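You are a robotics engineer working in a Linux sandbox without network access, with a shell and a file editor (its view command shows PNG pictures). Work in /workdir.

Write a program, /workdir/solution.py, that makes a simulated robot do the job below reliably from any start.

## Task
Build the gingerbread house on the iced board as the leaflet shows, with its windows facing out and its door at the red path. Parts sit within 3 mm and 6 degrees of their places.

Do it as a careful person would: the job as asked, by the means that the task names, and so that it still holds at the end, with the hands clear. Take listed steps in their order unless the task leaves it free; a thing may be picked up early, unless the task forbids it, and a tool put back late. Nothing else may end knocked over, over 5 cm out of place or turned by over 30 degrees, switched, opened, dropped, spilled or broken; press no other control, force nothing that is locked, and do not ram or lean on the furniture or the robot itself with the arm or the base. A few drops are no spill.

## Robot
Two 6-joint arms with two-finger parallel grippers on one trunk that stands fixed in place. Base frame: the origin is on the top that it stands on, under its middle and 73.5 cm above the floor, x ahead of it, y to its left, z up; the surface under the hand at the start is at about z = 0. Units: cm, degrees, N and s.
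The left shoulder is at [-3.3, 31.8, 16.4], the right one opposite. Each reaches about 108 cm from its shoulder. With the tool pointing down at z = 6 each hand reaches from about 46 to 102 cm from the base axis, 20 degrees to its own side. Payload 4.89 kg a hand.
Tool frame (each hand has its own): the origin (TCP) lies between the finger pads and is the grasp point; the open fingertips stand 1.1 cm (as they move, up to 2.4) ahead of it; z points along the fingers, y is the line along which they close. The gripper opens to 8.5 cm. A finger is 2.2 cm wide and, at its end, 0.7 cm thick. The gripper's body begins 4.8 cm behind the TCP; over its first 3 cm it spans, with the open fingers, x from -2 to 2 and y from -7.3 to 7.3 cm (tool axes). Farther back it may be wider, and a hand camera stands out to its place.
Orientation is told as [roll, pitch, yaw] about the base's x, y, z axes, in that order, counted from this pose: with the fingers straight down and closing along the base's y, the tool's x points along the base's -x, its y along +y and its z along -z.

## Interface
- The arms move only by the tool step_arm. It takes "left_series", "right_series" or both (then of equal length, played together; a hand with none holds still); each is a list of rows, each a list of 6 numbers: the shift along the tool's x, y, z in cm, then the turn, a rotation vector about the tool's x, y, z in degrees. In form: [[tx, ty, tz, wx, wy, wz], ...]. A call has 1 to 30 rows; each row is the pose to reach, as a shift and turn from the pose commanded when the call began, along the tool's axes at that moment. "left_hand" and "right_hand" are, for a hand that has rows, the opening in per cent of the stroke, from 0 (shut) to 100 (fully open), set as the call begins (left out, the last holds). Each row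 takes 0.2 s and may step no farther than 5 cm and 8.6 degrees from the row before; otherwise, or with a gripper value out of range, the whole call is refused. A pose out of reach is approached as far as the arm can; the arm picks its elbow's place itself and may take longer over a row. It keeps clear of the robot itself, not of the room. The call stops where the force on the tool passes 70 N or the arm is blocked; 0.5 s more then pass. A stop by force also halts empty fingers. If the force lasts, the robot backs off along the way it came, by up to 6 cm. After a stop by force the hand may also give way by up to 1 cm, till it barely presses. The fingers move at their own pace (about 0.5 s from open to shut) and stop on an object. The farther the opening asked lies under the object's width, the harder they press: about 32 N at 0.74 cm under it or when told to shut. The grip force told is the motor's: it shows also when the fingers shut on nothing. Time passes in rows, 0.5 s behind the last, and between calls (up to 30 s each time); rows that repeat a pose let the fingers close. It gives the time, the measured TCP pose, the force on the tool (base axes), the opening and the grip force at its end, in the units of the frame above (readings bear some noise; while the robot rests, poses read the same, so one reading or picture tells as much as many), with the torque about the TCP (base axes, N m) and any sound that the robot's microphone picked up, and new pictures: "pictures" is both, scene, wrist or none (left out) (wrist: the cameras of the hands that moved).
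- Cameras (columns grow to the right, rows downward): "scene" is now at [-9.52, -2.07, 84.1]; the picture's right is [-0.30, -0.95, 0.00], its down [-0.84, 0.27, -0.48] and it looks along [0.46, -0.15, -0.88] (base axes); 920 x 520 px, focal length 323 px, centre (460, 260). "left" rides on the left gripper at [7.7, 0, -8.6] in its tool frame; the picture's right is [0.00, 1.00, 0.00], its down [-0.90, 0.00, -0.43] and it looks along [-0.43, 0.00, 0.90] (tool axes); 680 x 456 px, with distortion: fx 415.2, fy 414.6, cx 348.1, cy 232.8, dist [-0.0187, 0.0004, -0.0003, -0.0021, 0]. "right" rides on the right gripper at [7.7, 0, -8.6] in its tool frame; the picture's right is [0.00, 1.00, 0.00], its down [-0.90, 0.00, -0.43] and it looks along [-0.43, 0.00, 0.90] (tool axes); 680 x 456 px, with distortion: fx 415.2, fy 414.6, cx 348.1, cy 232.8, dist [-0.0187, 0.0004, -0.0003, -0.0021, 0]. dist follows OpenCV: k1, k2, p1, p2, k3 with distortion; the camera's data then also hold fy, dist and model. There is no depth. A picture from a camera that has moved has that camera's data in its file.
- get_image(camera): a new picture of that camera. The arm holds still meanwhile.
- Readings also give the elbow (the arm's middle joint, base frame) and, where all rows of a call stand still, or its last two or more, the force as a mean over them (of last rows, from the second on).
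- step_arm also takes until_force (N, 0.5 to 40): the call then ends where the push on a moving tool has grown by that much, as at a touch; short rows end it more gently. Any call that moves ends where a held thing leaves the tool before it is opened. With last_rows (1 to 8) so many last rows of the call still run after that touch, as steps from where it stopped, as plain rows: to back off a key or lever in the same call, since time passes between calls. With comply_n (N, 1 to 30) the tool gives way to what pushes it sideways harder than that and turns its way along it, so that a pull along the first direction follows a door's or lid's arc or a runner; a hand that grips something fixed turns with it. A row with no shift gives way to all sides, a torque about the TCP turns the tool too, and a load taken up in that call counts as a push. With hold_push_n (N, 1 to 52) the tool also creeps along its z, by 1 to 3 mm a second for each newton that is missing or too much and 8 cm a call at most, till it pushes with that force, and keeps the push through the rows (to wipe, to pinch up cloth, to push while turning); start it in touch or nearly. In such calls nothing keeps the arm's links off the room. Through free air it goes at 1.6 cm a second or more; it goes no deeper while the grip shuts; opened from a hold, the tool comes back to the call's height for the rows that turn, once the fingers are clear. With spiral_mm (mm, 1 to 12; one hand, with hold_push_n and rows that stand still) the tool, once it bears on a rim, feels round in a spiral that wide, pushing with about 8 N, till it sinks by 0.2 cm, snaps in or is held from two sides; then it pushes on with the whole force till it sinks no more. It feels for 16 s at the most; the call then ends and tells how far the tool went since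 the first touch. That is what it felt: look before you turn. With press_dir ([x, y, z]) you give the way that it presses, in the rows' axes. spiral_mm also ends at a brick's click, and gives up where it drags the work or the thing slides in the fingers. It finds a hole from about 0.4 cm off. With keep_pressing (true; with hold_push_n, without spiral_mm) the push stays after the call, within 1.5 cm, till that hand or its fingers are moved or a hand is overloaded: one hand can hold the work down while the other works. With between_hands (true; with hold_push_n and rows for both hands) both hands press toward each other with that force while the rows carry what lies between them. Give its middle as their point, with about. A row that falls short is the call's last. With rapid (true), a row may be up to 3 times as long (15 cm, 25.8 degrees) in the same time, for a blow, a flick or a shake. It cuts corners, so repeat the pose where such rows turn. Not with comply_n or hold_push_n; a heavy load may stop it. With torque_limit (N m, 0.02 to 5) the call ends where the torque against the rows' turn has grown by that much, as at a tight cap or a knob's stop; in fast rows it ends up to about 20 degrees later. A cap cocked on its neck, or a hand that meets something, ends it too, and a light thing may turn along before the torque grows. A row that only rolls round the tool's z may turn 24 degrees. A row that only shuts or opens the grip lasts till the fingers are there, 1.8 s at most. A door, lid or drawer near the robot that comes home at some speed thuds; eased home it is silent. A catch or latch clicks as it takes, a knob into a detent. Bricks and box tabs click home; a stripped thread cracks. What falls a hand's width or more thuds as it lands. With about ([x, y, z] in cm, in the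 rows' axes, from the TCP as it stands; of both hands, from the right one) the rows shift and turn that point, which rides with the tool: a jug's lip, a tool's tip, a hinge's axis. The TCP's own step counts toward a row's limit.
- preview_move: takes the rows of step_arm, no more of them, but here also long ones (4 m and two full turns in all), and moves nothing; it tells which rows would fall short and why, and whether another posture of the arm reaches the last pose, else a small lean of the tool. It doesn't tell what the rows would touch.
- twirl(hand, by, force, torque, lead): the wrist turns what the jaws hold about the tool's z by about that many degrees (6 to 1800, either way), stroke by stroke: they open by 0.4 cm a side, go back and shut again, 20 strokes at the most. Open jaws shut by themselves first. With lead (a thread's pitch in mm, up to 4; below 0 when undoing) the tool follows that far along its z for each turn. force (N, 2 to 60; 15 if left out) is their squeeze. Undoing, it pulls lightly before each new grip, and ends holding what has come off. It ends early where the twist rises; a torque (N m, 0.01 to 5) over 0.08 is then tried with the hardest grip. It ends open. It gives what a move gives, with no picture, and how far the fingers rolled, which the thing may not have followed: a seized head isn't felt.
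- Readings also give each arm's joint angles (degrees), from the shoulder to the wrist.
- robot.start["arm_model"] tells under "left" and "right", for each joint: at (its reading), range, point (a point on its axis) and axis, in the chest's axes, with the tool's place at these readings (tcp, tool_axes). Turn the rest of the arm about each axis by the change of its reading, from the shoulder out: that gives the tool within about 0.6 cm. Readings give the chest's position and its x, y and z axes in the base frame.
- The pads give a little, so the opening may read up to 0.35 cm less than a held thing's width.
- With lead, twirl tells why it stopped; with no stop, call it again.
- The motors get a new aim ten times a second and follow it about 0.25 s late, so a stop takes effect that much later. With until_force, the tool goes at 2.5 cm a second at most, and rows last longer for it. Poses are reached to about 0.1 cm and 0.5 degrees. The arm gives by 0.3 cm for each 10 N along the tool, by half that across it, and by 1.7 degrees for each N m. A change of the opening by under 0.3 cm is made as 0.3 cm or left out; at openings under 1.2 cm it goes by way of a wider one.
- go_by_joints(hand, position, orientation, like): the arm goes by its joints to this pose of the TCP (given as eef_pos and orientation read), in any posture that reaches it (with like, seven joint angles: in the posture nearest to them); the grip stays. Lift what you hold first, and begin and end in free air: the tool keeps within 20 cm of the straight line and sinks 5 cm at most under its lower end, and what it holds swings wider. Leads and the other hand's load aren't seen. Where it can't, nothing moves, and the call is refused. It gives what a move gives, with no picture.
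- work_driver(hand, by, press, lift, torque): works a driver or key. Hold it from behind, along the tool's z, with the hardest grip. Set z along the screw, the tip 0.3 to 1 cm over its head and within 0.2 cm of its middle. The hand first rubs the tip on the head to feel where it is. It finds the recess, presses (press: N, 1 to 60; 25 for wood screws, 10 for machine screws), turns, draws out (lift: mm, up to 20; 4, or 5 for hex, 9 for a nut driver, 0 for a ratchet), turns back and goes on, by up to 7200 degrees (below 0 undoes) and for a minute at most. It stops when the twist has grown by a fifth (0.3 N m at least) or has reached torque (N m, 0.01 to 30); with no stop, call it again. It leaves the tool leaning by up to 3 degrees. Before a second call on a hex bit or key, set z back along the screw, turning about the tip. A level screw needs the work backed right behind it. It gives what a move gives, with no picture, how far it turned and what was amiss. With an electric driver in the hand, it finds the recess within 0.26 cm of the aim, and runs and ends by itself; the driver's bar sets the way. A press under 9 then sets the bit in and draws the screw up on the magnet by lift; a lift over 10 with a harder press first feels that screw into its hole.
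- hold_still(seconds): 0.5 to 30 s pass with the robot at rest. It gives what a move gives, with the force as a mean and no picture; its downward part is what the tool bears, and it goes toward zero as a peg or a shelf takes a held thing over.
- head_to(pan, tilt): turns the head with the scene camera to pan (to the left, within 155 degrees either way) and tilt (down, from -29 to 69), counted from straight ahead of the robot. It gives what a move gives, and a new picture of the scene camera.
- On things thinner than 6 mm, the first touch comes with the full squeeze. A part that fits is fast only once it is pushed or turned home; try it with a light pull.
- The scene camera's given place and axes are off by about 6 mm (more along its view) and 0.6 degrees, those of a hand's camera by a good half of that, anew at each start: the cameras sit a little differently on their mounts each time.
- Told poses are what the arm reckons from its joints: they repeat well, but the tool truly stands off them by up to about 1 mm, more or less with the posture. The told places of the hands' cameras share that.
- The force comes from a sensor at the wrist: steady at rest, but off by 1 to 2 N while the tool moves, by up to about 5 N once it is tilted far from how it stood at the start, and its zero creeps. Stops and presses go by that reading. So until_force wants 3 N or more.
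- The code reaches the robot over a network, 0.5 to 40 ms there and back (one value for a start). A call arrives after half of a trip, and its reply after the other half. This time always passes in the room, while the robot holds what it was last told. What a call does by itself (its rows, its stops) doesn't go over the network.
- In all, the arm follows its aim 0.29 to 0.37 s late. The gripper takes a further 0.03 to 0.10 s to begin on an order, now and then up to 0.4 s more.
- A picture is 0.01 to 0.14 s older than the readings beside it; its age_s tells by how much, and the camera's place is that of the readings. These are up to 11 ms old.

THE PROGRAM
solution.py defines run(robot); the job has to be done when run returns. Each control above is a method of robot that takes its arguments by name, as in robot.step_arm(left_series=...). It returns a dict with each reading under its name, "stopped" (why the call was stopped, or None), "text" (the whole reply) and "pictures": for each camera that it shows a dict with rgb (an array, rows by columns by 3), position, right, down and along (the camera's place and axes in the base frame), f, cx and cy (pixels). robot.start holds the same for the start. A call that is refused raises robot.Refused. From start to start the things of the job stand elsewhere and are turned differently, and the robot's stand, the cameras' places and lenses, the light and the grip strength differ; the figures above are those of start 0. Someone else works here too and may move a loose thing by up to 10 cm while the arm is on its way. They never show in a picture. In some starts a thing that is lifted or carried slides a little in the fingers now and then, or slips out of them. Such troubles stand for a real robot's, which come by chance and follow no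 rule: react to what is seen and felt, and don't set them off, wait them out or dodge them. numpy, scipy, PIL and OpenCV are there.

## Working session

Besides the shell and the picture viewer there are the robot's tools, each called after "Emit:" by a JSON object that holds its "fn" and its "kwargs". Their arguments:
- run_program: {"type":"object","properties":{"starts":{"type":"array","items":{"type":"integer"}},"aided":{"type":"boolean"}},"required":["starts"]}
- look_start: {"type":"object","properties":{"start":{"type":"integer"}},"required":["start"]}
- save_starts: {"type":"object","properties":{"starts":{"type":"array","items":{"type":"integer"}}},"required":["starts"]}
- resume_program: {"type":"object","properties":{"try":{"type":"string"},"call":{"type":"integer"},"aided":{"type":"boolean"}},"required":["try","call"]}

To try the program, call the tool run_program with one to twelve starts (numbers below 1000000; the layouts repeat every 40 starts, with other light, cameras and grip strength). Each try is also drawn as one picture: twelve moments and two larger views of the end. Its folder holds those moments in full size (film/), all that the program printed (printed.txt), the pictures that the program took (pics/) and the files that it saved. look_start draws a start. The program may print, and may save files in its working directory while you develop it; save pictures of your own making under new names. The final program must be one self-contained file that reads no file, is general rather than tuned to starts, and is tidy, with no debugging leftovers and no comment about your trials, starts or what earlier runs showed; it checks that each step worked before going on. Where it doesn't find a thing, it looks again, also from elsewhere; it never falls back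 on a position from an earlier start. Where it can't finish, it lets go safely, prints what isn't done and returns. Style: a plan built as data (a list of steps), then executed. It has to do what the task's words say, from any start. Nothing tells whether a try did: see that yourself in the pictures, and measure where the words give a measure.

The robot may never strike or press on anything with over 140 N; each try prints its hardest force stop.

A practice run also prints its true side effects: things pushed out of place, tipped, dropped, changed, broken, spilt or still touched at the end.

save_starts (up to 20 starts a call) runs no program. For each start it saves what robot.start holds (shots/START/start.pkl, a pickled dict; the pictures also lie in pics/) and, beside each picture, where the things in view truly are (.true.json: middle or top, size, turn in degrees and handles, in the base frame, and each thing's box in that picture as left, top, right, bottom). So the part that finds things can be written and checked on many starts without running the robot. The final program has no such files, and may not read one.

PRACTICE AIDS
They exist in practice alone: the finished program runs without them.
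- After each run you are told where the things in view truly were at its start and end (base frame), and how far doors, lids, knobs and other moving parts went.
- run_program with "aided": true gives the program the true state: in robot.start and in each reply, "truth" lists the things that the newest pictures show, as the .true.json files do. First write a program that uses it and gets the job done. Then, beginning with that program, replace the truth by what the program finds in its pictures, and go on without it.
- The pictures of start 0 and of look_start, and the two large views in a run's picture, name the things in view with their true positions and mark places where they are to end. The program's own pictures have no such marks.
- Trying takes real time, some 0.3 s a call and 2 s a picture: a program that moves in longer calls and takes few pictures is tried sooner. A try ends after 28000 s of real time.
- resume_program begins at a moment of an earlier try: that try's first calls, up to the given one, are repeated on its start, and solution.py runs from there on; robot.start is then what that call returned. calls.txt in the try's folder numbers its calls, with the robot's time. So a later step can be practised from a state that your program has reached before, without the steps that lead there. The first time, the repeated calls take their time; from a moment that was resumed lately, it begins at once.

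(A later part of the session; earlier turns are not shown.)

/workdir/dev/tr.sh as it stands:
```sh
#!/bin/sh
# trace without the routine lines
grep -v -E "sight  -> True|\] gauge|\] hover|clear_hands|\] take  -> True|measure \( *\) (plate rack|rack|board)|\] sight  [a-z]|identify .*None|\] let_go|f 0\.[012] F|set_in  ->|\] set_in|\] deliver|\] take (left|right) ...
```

```bash
cd /workdir; dev/tr.sh 039_start37 170 | head -120
```

```text
[0 0s] do left wall
[0 0s] find_bench 
[6 16s] identify whole -> (<32.53,12.44,-1.14 h-90.2 t0.3> 0.51) cpu3.0
[7 24s] identify whole -> (<32.19,11.68,-0.38 h-90.0 t0.3> 0.61) cpu1.6
[8 30s] identify whole -> (<34.42,-11.16,-0.33 h-93.6 t0.1> 0.71) cpu1.7
[8 30s] identify whole -> (<44.62,-16.98,-0.00 h-78.4 t0.0> 0.02) 
[8 30s] identify whole -> (<43.23,-29.59,-0.06 h-86.1 t0.0> 0.11) 
[10 40s] identify whole -> (<43.31,-35.73,-0.22 h-89.4 t0.2> 0.53) 
[10 40s] identify whole -> (<11.98,-24.61,-0.39 h139.8 t0.2> 0.56) 
[10 40s] identify whole -> (<14.90,0.76,-0.28 h66.6 t0.1> 0.72) 
[11 46s] identify whole -> (<30.84,-34.14,-0.19 h169.3 t0.2> 0.70) 
[11 46s] identify whole -> (<26.88,-43.35,-0.06 h65.8 t0.0> 0.60) 
[11 46s] identify whole -> (<49.14,-21.77,1.11 h125.3 t85.0> 0.03) 
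[12 52s] identify whole -> (<57.56,-9.15,-0.02 h-91.0 t0.7> 0.68) cpu1.0
[13 58s] identify whole -> (<54.03,-39.34,1.10 h54.0 t85.0> 0.59) 
[13 58s] calibrate left
[19 79s] Fit([ 0.22 0.17 -0.02 0.01 -0.03 -0.14 0.33 0.3 -0.24 0.05 -0.13 0.09] share 1.00 n2403) 
[19 79s] roof -> (<12.12,-24.65,-0.02 h139.6 t0.1> 1.00) 
[19 79s] wafer -> (<14.99,0.57,-0.01 h66.8 t0.0> 1.00) 
[19 79s] roof -> (<30.76,-33.87,0.01 h169.2 t0.0> 0.98) 
[19 79s] chimney -> (<26.80,-43.17,-0.01 h65.6 t0.0> 0.95) 
[19 79s] leaflet -> (<57.80,-8.94,0.01 h-91.6 t0.1> 0.99) 
[19 79s] lollipop -> (<53.96,-39.20,1.10 h54.5 t82.9> 0.86) 
[19 79s] trace -> (<53.96,-39.20,1.11 h54.5 t82.9> 0.91) 
[19 79s] calibrate right
[29 121s] Fit([ 0.04 -0.03 -0. -0.08 0.03 0.09 0.24 -0.01 0.51 0.51 0.04 -0.07] share 0.98 n2241) 
[29 121s] choose left wall -> (Move(0.59 right wall <23.44,11.56,0.38 h-90.1 t0.2> grasp0.6<0.00,0.00,6.25 h-0.0 t0.0> to wall<34.77,-7.83,1.40 h176.3 t0.1>)) cpu1.1
[32 132s] wall -> (<23.49,11.50,0.40 h-89.9 t0.1> 0.66) 
[33 134s] wall -> (<23.47,11.55,0.41 h-90.0 t0.1> 0.63) 
[34 138s] wall -> (<23.51,11.59,0.44 h-89.9 t0.1> 0.58) 
[37 142s] . right w 0.55 f 6.8 F [0.0, -0.1, 0.2] z 6.71 
[38 144s] TRUE [ 0.14 -0. -0.02] yaw -90.0 tilt 0 vs <23.40,11.54,4.58 h-89.6 t0.1>
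[39 150s] TRUE [0.12 0.04 0.08] yaw 176.0 tilt 0 vs <34.70,-7.93,5.08 h176.3 t0.5>
[41 157s] TRUE [0.12 0.04 0.08] yaw 176.0 tilt 0 vs <34.70,-7.93,5.08 h176.3 t0.5>
[41 157s] fit_held -> (<34.62,-7.93,5.16 h176.3 t0.5> 0.79) 
[42 158s] TRUE [0.07 0.03 0.05] yaw 176.0 tilt 0 vs <34.77,-7.83,5.05 h176.3 t0.2>
[43 164s] . right w 0.55 f 6.5 F [-0.6, -0.1, 0.6] z 7.73 
[43 164s] TRUE [0.04 0.02 0.07] yaw 176.0 tilt 1 vs <34.82,-7.91,1.47 h176.3 t0.5>
[43 164s] lower right wall <34.77,-7.87,1.44 h176.4 t0.2> [ 0. -0. 1.] .. -> 0.02 
[47 170s] wall -> (<34.72,-7.87,1.45 h176.3 t0.1> 0.98) 
[47 170s] wall -> (<34.72,-7.87,1.45 h176.4 t0.1> 0.99) 
[47 170s] wall -> (<34.72,-7.87,1.45 h176.3 t0.2> 0.96) 
[47 170s] sits ( ) wall -> True 
[47 170s] NOTED wall <34.77,-7.87,1.44 h176.4 t0.2> left wall (array([ 0.02, -0.02, -0.04]), 176.0, 0)
[47 170s] do right wall
[47 170s] choose right wall -> (Move(2.68 right wall <29.50,11.60,0.46 h-89.9 t0.3> grasp0.6<2.35,-0.00,6.20 h-0.0 t15.0> to wall<34.31,-15.06,1.43 h-3.6 t0.2>)) 
[50 182s] wall -> (<29.46,11.48,0.38 h-89.9 t0.2> 0.76) 
[51 184s] wall -> (<29.49,11.48,0.42 h-90.0 t0.2> 0.76) 
[52 188s] wall -> (<29.49,11.49,0.42 h-90.0 t0.3> 0.78) 
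[55 192s] . right w 0.61 f 5.3 F [0.0, 0.1, 1.2] z 6.66 
[56 194s] TRUE [-0.02 -0.05 0.08] yaw -90.0 tilt 0 vs <29.45,11.45,4.57 h-89.8 t0.2>
[57 199s] TRUE [ 0.06 -0.04 0.03] yaw -4.0 tilt 0 vs <34.24,-15.04,5.14 h-3.7 t0.1>
[60 209s] TRUE [ 0.06 -0.04 0.03] yaw -4.0 tilt 0 vs <34.24,-15.04,5.14 h-3.7 t0.1>
[60 209s] fit_held -> (<34.31,-15.04,5.15 h-3.7 t0.4> 0.77) 
[61 210s] TRUE [0.07 0.01 0.01] yaw -4.0 tilt 0 vs <34.33,-15.09,5.13 h-3.7 t0.1>
[62 217s] . right w 0.55 f 5.3 F [0.4, 0.0, 2.0] z 7.69 touch
[62 217s] TRUE [ 0.08 -0.04 0.03] yaw -4.0 tilt 0 vs <34.34,-14.91,1.45 h-3.7 t0.5>
[63 218s] TRUE [ 0.08 -0.07 0.02] yaw -4.0 tilt 0 vs <34.33,-14.94,1.54 h-3.7 t0.5>
[63 218s] lower right wall <34.31,-15.03,1.38 h-3.7 t0.1> [ 0. -0. 1.] .. -> 0.16 
[67 224s] wall -> (<34.37,-14.94,1.40 h-3.7 t0.1> 0.80) 
[67 224s] wall -> (<34.37,-14.94,1.40 h-3.7 t0.1> 0.70) 
[67 224s] wall -> (<34.37,-14.94,1.40 h-3.7 t0.1> 0.88) 
[67 224s] sits ( ) wall -> True 
[67 224s] NOTED wall <34.31,-15.03,1.38 h-3.7 t0.1> right wall (array([0.09, 0.13, 0.02]), -4.0, 0)
[67 224s] do window gable
[67 224s] choose window gable -> (Move(1.48 right gable <41.48,11.47,0.45 h-90.0 t0.3> grasp0.6<0.00,0.00,8.55 h-0.0 t0.0> to gable<38.53,-11.69,1.38 h86.3 t0.1>)) 
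[70 235s] gable -> (<41.48,11.49,0.38 h-90.1 t0.1> 0.62) 
[71 238s] gable -> (<41.47,11.53,0.43 h-90.1 t0.1> 0.63) 
[72 241s] gable -> (<41.49,11.46,0.38 h-90.0 t0.2> 0.72) 
[75 245s] . right w 0.55 f 5.3 F [-0.2, -0.1, 0.8] z 8.95 
[76 247s] TRUE [-0.02 -0.02 -0.07] yaw -90.0 tilt 0 vs <41.51,11.45,4.58 h-90.0 t0.4>
[77 252s] TRUE [0.11 0.1 4.6 ] yaw 129.0 tilt 1 vs <40.28,-6.93,10.05 h128.8 t0.4>
[78 254s] TRUE [0.25 1.07 4.53] yaw 87.0 tilt 12 vs <38.52,-11.77,10.38 h86.4 t0.4>
[80 261s] TRUE [0.25 1.06 4.53] yaw 87.0 tilt 12 vs <38.53,-11.77,10.38 h86.4 t0.4>
[80 261s] fit_held -> (<38.50,-12.27,7.80 h86.4 t3.2> 0.10) 
[81 262s] TRUE [0.23 1.1 4.52] yaw 87.0 tilt 12 vs <38.49,-11.53,10.37 h86.4 t0.2>
[82 269s] . right w 0.84 f 11.7 F [1.7, -0.3, 1.0] z 15.04 touch
[82 269s] TRUE [0.21 1.54 4.52] yaw 87.0 tilt 17 vs <38.65,-11.70,6.47 h86.4 t0.2>
[83 270s] TRUE [0.21 1.57 4.45] yaw 87.0 tilt 17 vs <38.62,-11.70,6.60 h86.4 t0.3>
[83 270s] lower right gable <38.52,-11.65,1.40 h86.4 t0.0> [ 0. -0. 1.] .. -> 5.20 
[84 271s] TRUE [0.15 1.38 4.59] yaw 87.0 tilt 16 vs <38.51,-11.63,7.14 h86.4 t0.4>
[86 273s] TRUE [0.15 1.37 4.59] yaw 87.0 tilt 15 vs <38.52,-11.63,7.14 h86.4 t0.4>
[86 273s] fit_held -> (<38.52,-11.62,7.14 h86.4 t0.5> 0.03) 
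[87 275s] TRUE [0.15 1.39 4.51] yaw 87.0 tilt 16 vs <38.51,-11.65,7.06 h86.4 t0.2>
[88 277s] . right w 0.84 f 12.3 F [1.9, 0.0, 1.4] z 14.98 touch
[88 277s] TRUE [0.14 1.61 4.46] yaw 87.0 tilt 18 vs <38.58,-11.62,6.41 h86.4 t0.1>
[89 278s] TRUE [0.17 1.56 4.51] yaw 87.0 tilt 18 vs <38.53,-11.64,6.56 h85.9 t0.2>
[89 278s] lower right gable <38.52,-11.65,1.40 h86.4 t0.0> [ 0. -0. 1.] .. -> 5.16 
[90 279s] TRUE [0.17 1.51 4.58] yaw 87.0 tilt 16 vs <38.48,-11.68,7.04 h86.8 t0.3>
[92 281s] TRUE [0.17 1.51 4.57] yaw 87.0 tilt 16 vs <38.48,-11.68,7.03 h86.8 t0.3>
[92 281s] fit_held -> (<38.48,-11.68,6.97 h86.8 t0.6> 0.02) 
[93 283s] TRUE [0.1 1.48 4.55] yaw 87.0 tilt 16 vs <38.52,-11.78,7.00 h86.4 t0.1>
[94 285s] . right w 0.84 f 12.3 F [1.7, -0.2, 1.3] z 14.97 touch
[94 285s] TRUE [0.14 1.72 4.55] yaw 87.0 tilt 19 vs <38.58,-11.71,6.40 h86.4 t0.0>
[95 286s] TRUE [0.08 1.67 4.48] yaw 86.0 tilt 18 vs <38.53,-11.75,6.53 h86.4 t0.0>
[95 286s] lower right gable <38.51,-11.77,1.40 h86.4 t0.0> [ 0. -0. 1.] .. -> 5.13 
[99 292s] gable -> (<38.52,-11.63,1.33 h85.9 t1.7> 0.11) 
[99 292s] gable -> (<38.52,-11.63,1.33 h85.9 t1.7> 0.19) 
[99 292s] gable -> (<38.52,-11.63,1.33 h85.9 t1.7> 0.00) 
[99 292s] sits ( ) gable -> False 
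[99 292s] do window gable
[99 292s] retrieve gable
[106 315s] seek -> (<42.32,-11.81,2.10 h86.9 t18.5> 0.66) cpu7.5
[106 315s] NOTED gable <42.32,-11.81,2.10 h86.9 t18.5> askew True depth 0.0 (array([0.03, 0.04, 0.07]), 87.0, 19)
[106 315s] inspect 
[114 350s] wall -> (<34.76,-7.78,1.16 h176.0 t12.1> 0.45) 
[114 350s] wall -> (<34.77,-7.78,1.15 h175.9 t12.1> 0.78) 
[114 350s] wall -> (<34.76,-7.79,1.15 h176.0 t12.2> 0.85) 
[114 350s] wall -> (<34.76,-7.78,1.15 h176.0 t12.1> 0.17) 
[114 350s] wall -> (<34.76,-7.78,1.16 h176.0 t12.1> 0.15) 
[114 350s] sits ( ) wall -> False 
[114 350s] retrieve wall
[121 379s] seek -> (<34.80,-7.67,1.39 h176.5 t16.6> 0.75) 
[121 379s] NOTED wall <34.80,-7.67,1.39 h176.5 t16.6> askew True depth 0.0 (array([-0.04, 0.02, 0.04]), 176.0, 17)
[121 379s] wall -> (<34.27,-14.96,1.40 h-3.4 t3.9> 0.85) 
[121 379s] wall -> (<34.27,-14.96,1.40 h-3.4 t4.0> 0.83) 
[121 379s] wall -> (<34.28,-14.95,1.39 h-3.6 t3.9> 0.74) 
[121 379s] wall -> (<34.28,-14.96,1.40 h-3.4 t3.9> 0.94) 
[121 379s] wall -> (<34.28,-14.97,1.39 h-3.4 t3.9> 0.92) 
[121 379s] sits ( ) wall -> True 
```

```bash
cd /workdir; dev/tr.sh 039_start37 170 | tail -n +121 | grep -v -E "TRUE|\] (wall|gable) ->" | head -150
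```

```text
[121 379s] do left wall
[121 379s] choose left wall -> (Move(0.61 right wall <34.80,-7.67,1.39 h176.5 t16.6> grasp0.6<0.00,0.00,6.85 h180.0 t0.0> to wall<34.75,-7.77,1.40 h176.4 t0.1>)) 
[128 397s] . right w 0.44 f 28.1 F [-0.4, -0.2, 1.4] z 7.92 
[132 411s] fit_held -> (<34.75,-7.75,5.18 h176.2 t0.2> 0.93) 
[134 416s] . right w 0.44 f 27.6 F [0.3, 0.0, 1.8] z 9.38 touch
[135 417s] lower right wall <34.78,-7.79,1.35 h176.4 t0.3> [0. 0.01 1. ] .. -> 1.36 
[136 419s] plumb right wall wall<34.78,-7.79,1.35 h176.4 t0.3> [ 0.07 1. -0.01]
[138 426s] . right w 0.44 f 27.9 F [0.3, -0.3, 1.7] z 9.4 touch
[139 428s] lower right wall <34.73,-8.49,2.06 h176.4 t0.3> [0. 0.01 1. ] .. -> 0.66 
[142 432s] fit_held -> (<34.66,-8.49,5.68 h176.3 t0.3> 0.90) 
[144 438s] . right w 0.44 f 27.6 F [-0.1, -0.5, 1.4] z 9.37 touch
[145 439s] lower right wall <34.78,-7.79,1.35 h176.4 t0.3> [0. 0.01 1. ] .. -> 1.34 
[146 441s] SETBACK in set_in the wall does not go in
[146 441s] do left wall
[153 469s] fit_held -> (<23.47,11.38,4.84 h-89.8 t0.1> 0.89) 
[155 476s] . right w 0.44 f 27.7 F [-0.1, -0.2, 0.8] z 7.33 
[156 478s] . right w 0.44 f 27.6 F [-0.2, 0.0, 1.2] z 7.15 touch
[157 480s] lower right wall <23.49,11.38,0.44 h-89.7 t0.1> [ 0. -0. 1.] .. -> 0.32 
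[160 483s] fit_held -> (<23.56,11.35,1.02 h-89.7 t0.2> 0.83) 
[162 487s] . right w 0.44 f 27.6 F [-0.4, -0.2, 1.3] z 7.15 
[162 487s] lower right wall <23.49,11.38,0.44 h-89.7 t0.1> [ 0. -0. 1.] .. -> 0.02 
[166 493s] sits ( ) wall -> True 
[166 493s] NOTED wall <23.49,11.38,0.44 h-89.7 t0.1> askew False depth 1.2 (array([ 0.01, 0.12, -0.04]), -89.0, 0)
[166 493s] choose left wall -> (Move(0.86 right wall <23.49,11.38,0.44 h-89.7 t0.1> grasp0.6<0.00,0.00,6.25 h-0.0 t0.0> to wall<34.78,-7.79,1.35 h176.4 t0.3>)) 
[176 519s] . right w 0.47 f 3.8 F [-0.4, -0.1, 0.9] z 6.66 
[180 533s] fit_held -> (<34.63,-7.81,5.29 h176.6 t0.9> 0.93) 
[182 539s] . right w 0.47 f 4.0 F [0.5, -0.6, 2.4] z 8.33 touch
[183 540s] lower right wall <34.76,-7.83,1.43 h176.3 t0.1> [ 0. -0. 1.] .. -> 0.76 
[186 545s] fit_held -> (<35.16,-7.90,5.26 h176.6 t6.7> 0.94) 
[188 552s] . right w 0.47 f 4.1 F [-0.1, -0.7, 1.6] z 8.25 touch
[189 553s] lower right wall <34.76,-7.83,1.43 h176.3 t0.1> [ 0. -0. 1.] .. -> 0.84 
[192 556s] fit_held -> (<35.41,-7.88,2.82 h176.6 t8.3> 0.89) 
[193 559s] SETBACK in set_in the wall has turned too far in the fingers
[193 559s] do left wall
[198 579s] fit_held -> (<23.53,11.52,4.70 h-90.1 t0.4> 0.89) 
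[200 587s] . right w 0.47 f 4.6 F [-0.5, -0.5, 0.0] z 6.79 
[201 588s] . right w 0.47 f 4.6 F [-0.5, -1.2, 2.3] z 6.45 
[201 588s] lower right wall <23.48,11.49,0.43 h-89.9 t0.1> [-0. 0. 1.] .. -> 0.08 
[205 594s] sits ( ) wall -> False 
[205 594s] retrieve wall
[219 653s] seek -> (<23.47,11.42,0.39 h-89.3 t0.4> 0.66) 
[219 653s] NOTED wall <23.47,11.42,0.39 h-89.3 t0.4> askew False depth 1.2 (array([ 0.01, -0.02, 0.01]), -90.0, 0)
[219 653s] inspect 
[226 684s] sits ( ) wall -> False 
[226 684s] retrieve wall
[234 714s] seek -> (<34.28,-14.88,1.44 h-3.1 t16.3> 0.63) 
[234 714s] NOTED wall <34.28,-14.88,1.44 h-3.1 t16.3> askew True depth 0.0 (array([-0.02, 0.02, -0.02]), -4.0, 17)
[234 714s] choose left wall -> (Move(0.94 left wall <34.28,-14.88,1.44 h-3.1 t16.3> grasp0.6<0.00,0.00,6.25 h-0.0 t0.0> to wall<34.77,-7.80,1.39 h176.2 t0.1>)) 
[241 731s] . left w 0.55 f 6.3 F [-0.7, 0.3, -0.2] z 7.39 
[247 755s] fit_held -> (<34.80,-7.81,5.35 h176.1 t0.2> 0.82) 
[249 761s] . left w 0.55 f 6.5 F [-0.5, 0.6, 1.7] z 8.14 touch
[250 762s] lower left wall <34.79,-7.78,1.40 h176.2 t0.1> [ 0. -0. 1.] .. -> 0.74 
[253 767s] fit_held -> (<35.34,-7.82,5.24 h176.5 t6.9> 0.84) 
[255 773s] . left w 0.55 f 6.9 F [-1.3, 0.6, 1.1] z 8.6 touch
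[256 774s] lower left wall <34.79,-7.78,1.40 h176.2 t0.1> [ 0. -0. 1.] .. -> 1.30 
[257 776s] plumb left wall wall<34.79,-7.78,1.40 h176.2 t0.1> [-0.07 -1. -0. ]
[259 784s] . left w 0.55 f 6.4 F [-1.2, 0.4, 1.1] z 8.39 touch
[260 785s] lower left wall <34.84,-7.08,2.10 h176.2 t0.1> [ 0. -0. 1.] .. -> 0.38 
[263 790s] fit_held -> (<34.99,-7.03,5.49 h176.1 t2.9> 0.87) 
[265 795s] . left w 0.55 f 5.9 F [-1.0, 0.4, 0.1] z 8.56 touch
[266 796s] lower left wall <34.91,-7.79,1.40 h176.2 t0.1> [ 0. -0. 1.] .. -> 1.36 
[267 798s] SETBACK in set_in the wall does not go in
[267 798s] do left wall
[267 798s] pass_on left wall
[267 798s] lay_down left wall wall<12.70,15.18,0.01 h176.4 t0.1>
[271 821s] . left w 0.55 f 6.3 F [-0.3, 0.9, 1.7] z 6.03 
[271 821s] lower left wall <12.70,15.18,0.01 h176.4 t0.1> [0. 0. 1.] .. -> 0.11 
[273 824s] retrieve wall
[281 852s] seek -> (<12.73,15.08,-0.08 h176.4 t0.2> 0.66) 
[281 852s] NOTED wall <12.73,15.08,-0.08 h176.4 t0.2> askew True depth 0.0 (array([-0.02, 0. , 0.08]), 176.0, 0)
[281 852s] inspect 
[281 852s] choose left wall -> (Move(0.59 left wall <12.73,15.08,-0.08 h176.4 t0.2> grasp0.6<0.00,0.00,6.25 h180.0 t0.0> to wall<34.79,-7.78,1.40 h176.2 t0.1>)) 
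[289 872s] . left w 0.47 f 28.5 F [-0.9, -0.7, 0.2] z 6.17 
[294 891s] fit_held -> (<34.82,-7.83,5.20 h175.9 t0.3> 0.86) 
[296 896s] . left w 0.47 f 27.9 F [-0.6, 0.5, 0.7] z 8.8 touch
[297 897s] lower left wall <34.84,-7.85,1.40 h176.1 t0.3> [-0. -0.01 1. ] .. -> 1.25 
[300 902s] fit_held -> (<34.91,-7.87,5.28 h176.4 t0.3> 0.90) 
[302 906s] . left w 0.47 f 28.5 F [-0.9, 0.0, 1.2] z 8.86 touch
[303 907s] lower left wall <34.84,-7.85,1.40 h176.1 t0.3> [-0. -0.01 1. ] .. -> 1.45 
[304 909s] plumb left wall wall<34.84,-7.85,1.40 h176.1 t0.3> [0.07 1. 0.01]
[306 916s] . left w 0.47 f 28.6 F [-0.7, -0.1, 0.2] z 8.82 touch
[307 918s] lower left wall <34.89,-7.15,2.10 h176.1 t0.3> [-0. -0.01 1. ] .. -> 0.69 
[310 922s] fit_held -> (<34.83,-7.10,5.71 h175.9 t0.5> 0.93) 
[312 927s] . left w 0.47 f 28.3 F [-0.7, 0.3, 0.7] z 8.81 touch
[313 928s] lower left wall <34.72,-7.84,1.40 h176.1 t0.3> [-0. -0.01 1. ] .. -> 1.31 
[314 931s] SETBACK in set_in the wall does not go in
[314 931s] do left wall
[320 954s] fit_held -> (<34.85,-7.89,5.15 h176.3 t0.4> 0.94) 
[322 958s] . left w 0.47 f 27.7 F [-0.8, -0.1, 0.9] z 8.85 touch
[323 959s] lower left wall <34.83,-7.83,1.38 h176.3 t0.3> [-0. -0. 1.] .. -> 1.46 
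[324 961s] plumb left wall wall<34.83,-7.83,1.38 h176.3 t0.3> [0.06 1. 0. ]
[326 968s] . left w 0.47 f 27.9 F [-1.2, -0.5, 0.8] z 8.84 touch
[327 970s] lower left wall <34.88,-7.13,2.08 h176.3 t0.3> [-0. -0. 1.] .. -> 0.69 
[330 974s] fit_held -> (<34.91,-7.17,5.35 h176.4 t0.1> 0.78) 
[332 979s] . left w 0.47 f 27.6 F [-0.7, -1.0, 1.2] z 9.11 touch
[333 980s] lower left wall <34.83,-7.83,1.38 h176.3 t0.3> [-0. -0. 1.] .. -> 1.34 
[334 983s] SETBACK in set_in the wall does not go in
[334 983s] pass_on left wall
[334 983s] lay_down left wall wall<12.71,15.20,0.03 h176.1 t0.4>
[338 1001s] . left w 0.47 f 28.6 F [-1.1, 0.0, 0.4] z 6.81 touch
[339 1002s] lower left wall <12.71,15.20,0.03 h176.1 t0.4> [0. 0. 1.] .. -> 0.39 
[341 1005s] retrieve wall
[347 1027s] seek -> (<12.72,15.19,-0.11 h176.3 t0.1> 0.60) cpu5.8
[347 1027s] NOTED wall <12.72,15.19,-0.11 h176.3 t0.1> askew True depth 0.0 (array([-0.03, 0.01, 0.11]), 176.0, 0)
[347 1027s] inspect 
[347 1027s] choose left wall -> (Move(0.73 left wall <12.72,15.19,-0.11 h176.3 t0.1> grasp0.6<0.00,0.00,6.85 h-0.0 t0.0> to wall<34.83,-7.83,1.38 h176.3 t0.3>)) 
[354 1052s] . left w 0.51 f 3.4 F [-1.2, -0.6, 0.6] z 6.63 
[355 1054s] SETBACK in take the wall slipped out of the fingers
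[355 1054s] do left wall
[356 1056s] retrieve wall
[365 1086s] seek -> (<12.62,15.54,0.11 h-5.8 t88.3> 0.69) cpu5.7
[365 1086s] NOTED wall <12.62,15.54,0.11 h-5.8 t88.3> askew True depth 0.0 (array([-0.01, -0.06, 0.1 ]), 174.0, 90)
[365 1086s] inspect 
[365 1086s] choose left wall -> (Move(6.61 left wall <12.62,15.54,0.11 h-5.8 t88.3> grasp6.0<-2.02,2.01,3.00 h-8.0 t90.0> to wall<22.12,-9.59,6.22 h18.1 t53.7>) Move(0.00
[372 1110s] . left w 5.87 f 3.2 F [-0.4, 0.0, 1.2] z 2.25 
[374 1113s] . left w 5.76 f 7.1 F [-1.6, 0.4, 3.5] z 2.3 
[379 1129s] fit_held -> (<22.54,-9.43,6.40 h17.7 t53.9> 0.73) 
[380 1132s] fit_held -> (<22.33,-9.48,6.33 h18.0 t53.9> 0.68) 
[381 1136s] fit_held -> (<22.20,-9.52,6.26 h18.0 t53.9> 0.62) 
[384 1140s] . right w 0.51 f 5.7 F [1.9, -0.4, 2.6] z 11.02 
[394 1170s] fit_held -> (<34.74,-7.92,5.26 h176.1 t0.3> 0.56) 
[396 1177s] . right w 0.51 f 5.9 F [-0.4, -0.7, 1.5] z 7.89 touch
[397 1178s] lower right wall <34.73,-7.86,1.41 h176.4 t0.2> [-0. -0. 1.] .. -> 0.55 
[400 1184s] fit_held -> (<35.11,-7.91,5.47 h176.5 t6.2> 0.49) 
[402 1191s] . right w 0.51 f 5.4 F [-0.3, -0.9, 1.0] z 8.11 touch
[403 1192s] lower right wall <34.73,-7.86,1.41 h176.4 t0.2> [-0. -0. 1.] .. -> 0.84 
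[406 1195s] fit_held -> (<34.72,-7.88,2.89 h176.5 t1.7> 0.29) 
[408 1199s] . right w 0.51 f 5.7 F [-0.3, -0.9, 1.1] z 8.12 touch
[409 1200s] lower right wall <34.61,-7.86,1.41 h176.4 t0.2> [-0. -0. 1.] .. -> 0.83 
[412 1204s] fit_held -> (<34.53,-7.85,2.88 h176.5 t1.3> 0.32) 
[414 1207s] . right w 0.51 f 5.5 F [0.1, -0.7, 1.1] z 8.13 touch
[415 1208s] lower right wall <34.85,-7.87,1.41 h176.4 t0.2> [-0. -0. 1.] .. -> 0.84 
[418 1212s] fit_held -> (<35.15,-7.85,2.74 h176.5 t5.8> 0.40) 
[420 1216s] . right w 0.51 f 6.0 F [-0.2, -0.2, 1.0] z 8.1 touch
[421 1217s] lower right wall <34.74,-7.74,1.41 h176.4 t0.2> [-0. -0. 1.] .. -> 0.88 
[424 1220s] fit_held -> (<35.21,-7.78,2.84 h176.1 t6.4> 0.40) 
[426 1224s] . right w 0.51 f 5.5 F [-0.4, -0.4, 1.0] z 8.09 touch
[427 1225s] lower right wall <34.72,-7.98,1.41 h176.4 t0.2> [-0. -0. 1.] .. -> 0.84 
[430 1228s] fit_held -> (<35.34,-8.10,2.80 h176.1 t7.5> 0.36) 
[432 1232s] . right w 0.51 f 5.6 F [-0.3, -0.8, 0.9] z 8.11 touch
[433 1234s] lower right wall <34.48,-7.85,1.41 h176.4 t0.2> [-0. -0. 1.] .. -> 0.82 
[436 1237s] fit_held -> (<34.94,-7.85,2.77 h176.1 t5.9> 0.37) 
[438 1241s] . right w 0.51 f 5.2 F [-0.2, -0.5, 0.6] z 8.14 touch
[439 1242s] lower right wall <34.98,-7.88,1.41 h176.4 t0.2> [-0. -0. 1.] .. -> 0.89 
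[442 1245s] fit_held -> (<35.40,-7.92,2.80 h176.6 t5.9> 0.36) 
[444 1250s] . right w 0.51 f 5.4 F [-0.3, -0.8, 1.0] z 8.09 touch
[445 1251s] lower right wall <34.33,-7.84,1.41 h176.4 t0.2> [-0. -0. 1.] .. -> 0.84 
[448 1255s] fit_held -> (<34.52,-7.88,2.77 h176.6 t3.4> 0.37) 
[450 1259s] . right w 0.51 f 5.6 F [-0.5, -0.7, 1.2] z 8.1 touch
[451 1260s] lower right wall <35.13,-7.89,1.41 h176.4 t0.2> [-0. -0. 1.] .. -> 0.85 
```

```bash
cd /workdir; sed -n 1,300p src/c_vision.py
```

```text
# -------------------------------------------------------------------- vision

PALETTE = np.array(list(COLOURS.values()))
SPREAD = np.array([0.45, 0.1, 0.1])       # how much brightness, redness and blueness vary


class Picture:
    """A picture without distortion, and the camera that took it."""

    def __init__(self, data):
        self.lens = np.array([[data["f"], 0, data["cx"]], [0, data.get("fy", data["f"]), data["cy"]], [0, 0, 1]])
        axes = np.c_[data["right"], data["down"], data["along"]]
        self.camera = pose(data["position"], Rotation.from_matrix(axes).as_matrix())
        self.rgb = cv2.undistort(np.asarray(data["rgb"], np.float32), self.lens, data.get("dist", np.zeros(5)))
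        self.size = np.array(self.rgb.shape[1::-1])
        red, green, blue = np.log(cv2.GaussianBlur(self.rgb, (0, 0), 0.7) + 6).transpose(2, 0, 1)
        self.tone = np.dstack([green, red - green, blue - green])
        self.table, self.tint = self.table_tone()
        self.cover = []                     # the robot's own fingers, as (solids, pose)
        self.known_chances = None

    def table_tone(self):
        """The size and the tone of the largest bluish area."""
        tones = self.tone[::4, ::4].reshape(-1, 3)
        middle = np.array([5.05, -0.13, 0.075])
        for width in (0.1, 0.07, 0.04, 0.04):
            near = (np.abs(tones - middle) < [0.7, width, width]).all(1)
            middle = np.median(tones[near], axis=0) if near.sum() > 200 else middle
        return near.sum(), middle

    def chances(self):
        """For each pixel, how likely each colour is."""
        if self.known_chances is None:
            costs = [cv2.transform(cv2.transform(self.tone, likeness(tone, self.tint)) ** 2, np.ones((1, 3)))
                     for tone in PALETTE]
            weights = np.exp(-0.5 * np.dstack(costs))
            weights /= weights.sum(2, keepdims=True) + 1e-3
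            weights[..., COLOUR["orange"]] += weights[..., COLOUR["brown"]]     # as it looks in shade
            self.known_chances = weights.astype(np.float16)
        return self.known_chances

    def pixels(self, points, camera=None):
        seen = apply(inverse(self.camera if camera is None else camera), points.reshape(-1, 3)) @ self.lens.T
        return (seen[:, :2] / np.maximum(seen[:, 2:], 1e-3)).reshape(*points.shape[:-1], 2)

    def rays(self, pixels):
        return unit(np.c_[pixels, np.ones(len(pixels))] @ np.linalg.inv(self.lens).T) @ self.camera[:3, :3].T

    def on_level(self, pixels, height):
        rays = self.rays(pixels)
        return self.camera[:3, 3] + rays * ((height - self.camera[2, 3]) / np.minimum(rays[:, 2:], -1e-3))

    def holds(self, pixels, border=3):
        return ((pixels > border) & (pixels < self.size - 1 - border)).all(-1)

    def cast(self, pixels, scene):
        """The distance, colour and index of what each pixel shows, of a scene of (solids, pose)."""
        return cast_rays(self.camera[:3, 3], self.rays(pixels), scene + self.cover)


def cast_rays(eye, rays, scene):
    depth, colour, owner = np.full(len(rays), np.inf), np.zeros(len(rays), int), np.full(len(rays), -1)
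    for index, (solids, place) in enumerate(scene):
        for solid in solids:
            frame = place @ solid.frame
            toward = apply(frame, solid.middle) - eye
            near = np.flatnonzero(toward @ toward - (rays @ toward) ** 2 < solid.radius ** 2)
            if len(near):
                back = np.linalg.inv(frame)
                ways = rays[near] @ back[:3, :3].T
                way = solid.hit(apply(back, eye), unit(ways)) / np.linalg.norm(ways, axis=1)
                first = (way < depth[near]) & (way >= 0)
                near = near[first]
                depth[near], colour[near], owner[near] = way[first], COLOUR.get(solid.colour, -1), index
    return depth, colour, owner


def likeness(tone, tint):
    """Maps a pixel's tone to its deviations from a colour; strong colours vary more, most of all in strength."""
    strength = np.linalg.norm(tone[1:])
    red, blue = tone[1:] / strength if strength else (1, 0)
    scale = np.array([[1 / 0.42, 0, 0], [0, red, blue], [0, -blue, red]])
    scale[1:] /= [[0.055 + 0.2 * strength], [0.045 + 0.09 * strength]]
    return np.c_[scale, -scale @ (tint + tone)]


def corners(shape):
    return np.vstack([apply(frame, list(product(*zip(low, high)))) for low, high, frame in shape.blocks])


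def template(picture, shape, place, others=(), count=900):
    """Points on the thing and on the table just round it, with the colours that they should show."""
    outline = picture.pixels(apply(place, corners(shape)))
    low, high = outline.min(0), outline.max(0)
    rim = np.clip(0.15 * (high - low).min(), 4, 25)
    low, high = np.maximum(low - rim, 0), np.minimum(high + rim, picture.size)
    if (high - low < 3).any():
        return np.zeros((0, 3)), np.zeros(0, int)
    step = max(0.9, np.sqrt((high - low).prod() / count))
    grid = np.stack(np.meshgrid(*(np.arange(a, b, step) for a, b in zip(low, high))), -1)
    pixels = grid.reshape(-1, 2)
    depth, colour, owner = picture.cast(pixels, [(shape.solids, place), *others])
    reach = 2 * int(np.ceil(rim / step)) + 1
    near = cv2.dilate((owner == 0).reshape(grid.shape[:2]).astype(np.uint8), np.ones((reach, reach))).ravel()
    keep = (near > 0) & (owner <= 0) & (colour >= 0)
    points = np.where(owner[keep, None] == 0,
                      picture.camera[:3, 3] + picture.rays(pixels[keep]) * np.minimum(depth[keep, None], 1e4),
                      picture.on_level(pixels[keep], 0))
    return points, colour[keep]


def agreement(picture, points, colours, shifts=np.zeros((1, 3))):
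    """From 0 to 1, how well the picture shows the template at each shift."""
    counts = np.bincount(colours, minlength=len(COLOURS))
    if counts[1:].sum() < 8:
        return np.zeros(len(shifts))
    weights = counts[colours] ** -0.5
    pixels = np.rint(picture.pixels(points + shifts[:, None])).astype(int)
    columns, rows = np.clip(pixels, 0, picture.size - 1).transpose(2, 0, 1)
    return (picture.chances()[rows, columns, colours] * picture.holds(pixels, 0)) @ weights / weights.sum()


def seeds(picture, shape, height, others, region):
    """Places in the region where the picture shows about as much of the shape's key colour as the shape has."""
    mask = (picture.chances()[..., [COLOUR[name] for name in shape.key.split()]].sum(2) > 0.4).astype(np.uint8)
    _, labels, stats, pixels = cv2.connectedComponentsWithStats(cv2.dilate(mask, np.ones((3, 3))))
    patches = np.arange(len(stats))
    if shape.area[1] == np.inf:             # its colour may run into its surroundings
        pixels = picture.pixels(region.grid(6, height))
        pixels = pixels[picture.holds(pixels)]
        patches = labels[pixels[:, 1].astype(int), pixels[:, 0].astype(int)]
    spots = picture.on_level(pixels, height)
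    scale = np.linalg.norm(spots - picture.camera[:3, 3], axis=1) / picture.lens[0, 0]
    areas = stats[patches, cv2.CC_STAT_AREA] * scale ** 2
    fitting = (patches > 0) & (areas > shape.area[0]) & (areas < shape.area[1]) & region.holds(spots)
    return spots[fitting][picture.cast(pixels[fitting], list(others))[2] < 0]


@dataclass
class Region:
    """A rectangle on the table."""
    frame: np.ndarray
    low: tuple
    high: tuple

    def holds(self, points):
        local = apply(inverse(self.frame), points)[..., :2]
        return ((local >= self.low) & (local <= self.high)).all(-1)

    def grid(self, spacing, height=0.0):
        lines = [np.arange(low + spacing / 2, high, spacing) for low, high in zip(self.low, self.high)]
        return apply(self.frame, list(product(*lines, [0]))) * [1, 1, 0] + height * Z


def search(picture, shape, rests, region, others=()):
    """Where in the region the picture may show the shape: (agreement, pose), the best first."""
    def best_near(place, span, count):
        steps = np.linspace(-span, span, 7)
        shifts = np.array(list(product(steps, steps, [0])))
        marks = agreement(picture, *template(picture, shape, place, others, count), shifts)
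        return marks.max(), pose(shifts[marks.argmax()]) @ place

    rough, found, size = [], [], min(np.ptp(corners(shape), axis=0).max(), 25)
    for spot in seeds(picture, shape, apply(rests[0], shape.spot)[2], others, region):
        tries = [best_near(shift(*(spot - apply(place, shape.spot))[:2]) @ place, 0.3 + size / 9, 400)
                 for place in rests]
        rough += sorted(tries, key=lambda pair: -pair[0])[:4]
    for mark, place in sorted(rough, key=lambda pair: -pair[0])[:12]:
        for scale in (1, 0.5, 0.25) if mark > 0.25 else ():
            pivot = pose(apply(place, shape.spot))
            mark, place = max((best_near(pivot @ turn(Z, yaw * scale) @ inverse(pivot) @ place,
                                         scale * (0.2 + size / 18), 900) for yaw in (0, -7, 7)),
                              key=lambda pair: pair[0])
        found.append((mark, place))
    return sorted(found, key=lambda pair: -pair[0])


def borders(picture, shape, place, others, outline=False):
    """The thing's edges that part two colours in this view, or also all its outline: points, pixels, normals, colours."""
    eye = picture.camera[:3, 3]
    spacing = 5 * np.linalg.norm(apply(place, shape.spot) - eye) / picture.lens[0, 0]
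    points, along = [], []
    for solid in shape.solids:
        if solid.sharp:
            spots, ways = solid.edges(apply(inverse(place @ solid.frame), eye), spacing)
            points.append(apply(solid.frame, spots))
            along.append(ways @ solid.frame[:3, :3].T)
    points, along = np.vstack(points), np.vstack(along)
    pixels = picture.pixels(apply(place, points))
    normals = unit(picture.pixels(apply(place, points + 0.01 * along)) - pixels)[:, ::-1] * [1, -1]
    scene = [(shape.solids, place), *others]
    keep = picture.holds(pixels, 6)
    keep[keep] = (picture.cast(pixels[keep], scene)[0]
                  > np.linalg.norm(apply(place, points[keep]) - eye, axis=1) - 0.03)
    points, pixels, normals = points[keep], pixels[keep], normals[keep]
    probes = pixels + np.array([-2.2, -0.2, 0.2, 2.2])[:, None, None] * normals
    _, colours, owners = np.reshape(picture.cast(probes.reshape(-1, 2), scene), (3, 4, -1))

    def parted(far_a, a, b, far_b):
        return (a != b) & (a == far_a) & (b == far_b)

    keep = (parted(*colours) | outline & parted(*owners == 0)) & (colours.min(0) >= 0)
    return points[keep], pixels[keep], normals[keep], *colours[1:3, keep].astype(int)


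def find_borders(picture, pixels, normals, before, after, reach):
    """How far along its normal each border truly lies, and whether it shows at all."""
    steps = np.arange(-reach - 4, reach + 4.1, 0.5)
    line = pixels[:, None] + steps[:, None] * normals[:, None]

    def read(image):
        return np.stack([map_coordinates(image[..., channel], [line[..., 1], line[..., 0]], order=1, mode="nearest")
                         for channel in range(3)], -1)

    change = PALETTE[after] - PALETTE[before]
    probe = change / SPREAD ** 2
    tones = read(picture.tone) - (picture.tint + PALETTE[before])[:, None]
    profile = (tones * probe[:, None]).sum(2) / (change * probe).sum(1)[:, None]
    profile = uniform_filter1d(np.clip(profile, -0.4, 1.4), 3, axis=1)
    rise = (profile[:, 8:] - profile[:, :-8])[:, 4:-4]
    best = (np.minimum(rise, 1.2) - 0.25 * np.abs(steps[8:-8]) / reach).argmax(1)
    rows, middle = np.arange(len(best)), best + 8
    window = read(picture.rgb)[rows[:, None], middle[:, None] + np.arange(-8, 9)]
    contrast = window[:, 12:15].mean(1) - window[:, 2:5].mean(1)
    slope = uniform_filter1d(((window[:, 2:] - window[:, :-2]) * contrast[:, None]).sum(2), 3, axis=1)
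    peak = 3 + slope[:, 3:-3].argmax(1)
    left, top, right = (slope[rows, peak + i] for i in (-1, 0, 1))
    fine = np.clip(0.5 * (left - right) / np.minimum(left - 2 * top + right, -1e-6), -1, 1)
    return steps[middle] + 0.5 * (peak - 7 + fine), rise[rows, best] > 0.3


@dataclass
class Fit:
    values: np.ndarray
    doubt: np.ndarray               # the values' standard deviations
    share: float                    # of the expected borders, how many lie where they should
    count: int


def fit_views(shape, pictures, layout, doubt, slack, others=()):
    """Fits values, expected near zero within their doubts, so that the shape's borders match the pictures.

    layout(values) gives for each picture the thing's pose and the camera's; slack is how many cm
    the borders may be off at first.
    """
    doubt = np.maximum(np.asarray(doubt, float), 1e-4)
    values, share, count = np.zeros(len(doubt)), 0.0, 0
    stiffness = np.diag(doubt ** -2)
    place, camera = layout(values)[0]
    reach = slack * pictures[0].lens[0, 0] / np.linalg.norm(apply(place, shape.spot) - camera[:3, 3])
    for reach in [round(reach / 1.8 ** i) for i in range(6) if reach / 1.8 ** i > 3.5] + [3, 2]:
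        marks, count = [], 0
        for picture, (place, camera) in zip(pictures, layout(values)):
            picture = copy(picture)
            picture.camera = camera
            points, pixels, normals, before, after = borders(picture, shape, place, others)
            offsets, shown = find_borders(picture, pixels, normals, before, after, reach)
            marks.append((points[shown], (pixels + offsets[:, None] * normals)[shown], normals[shown]))
            count += len(points)

        def misses(trial):
            return np.concatenate([((picture.pixels(apply(place, points), camera) - goals) * normals).sum(1)
                                   for picture, (place, camera), (points, goals, normals)
                                   in zip(pictures, layout(trial), marks)])

        miss = misses(values)
        slopes = np.array([(misses(values + nudge) - miss) / 1e-3 for nudge in 1e-3 * np.eye(len(values))]).T
        for tolerance in np.array([0.6, 0.4, 0.25, 0.25]) * reach:
            weights = 1 / (1 + (miss / tolerance) ** 2) ** 2 / (0.5 * reach) ** 2
            stiffness = slopes.T @ (slopes * weights[:, None]) + np.diag(doubt ** -2)
            values = values - np.linalg.solve(stiffness, slopes.T @ (weights * miss) + values / doubt ** 2)
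            miss = misses(values)
        share = (np.abs(miss) < 1.2).sum() / max(count, 12)
    return Fit(values, np.sqrt(np.diag(np.linalg.inv(stiffness))), share, count)


def fit_pose(shape, pictures, place, doubt, slack, others=(), axes=None):
    """Refines a pose. The doubts are those of a shift and turn in the given frame, else on the table."""
    axes = pose(place[:3, 3]) if axes is None else axes
    rest = inverse(axes) @ place
    fit = fit_views(shape, pictures, lambda row: [(axes @ from_row(row) @ rest, each.camera) for each in pictures],
                    doubt, slack, others)
    return axes @ from_row(fit.values) @ rest, fit


def identify(picture, shape, rests, region, others=()):
    """The likeliest pose of the shape in the region, and from 0 to 1 how well the picture bears it out."""
    best, tried = (None, 0.0), []
    for mark, place in search(picture, shape, rests, region, others):
        if len(tried) < 4 and mark > 0.3 and all((np.array(apart(place, old)) > (1.5, 20)).any() for old in tried):
            tried.append(place)
            best = max(best, judge(picture, shape, place, others), key=lambda pair: pair[1])
    return best


def judge(picture, shape, place, others):
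    """Refines the pose of a thing on the table, and tells from 0 to 1 how well the picture bears it out."""
    slack = 0.02 * np.linalg.norm(place[:3, 3] - picture.camera[:3, 3])
```

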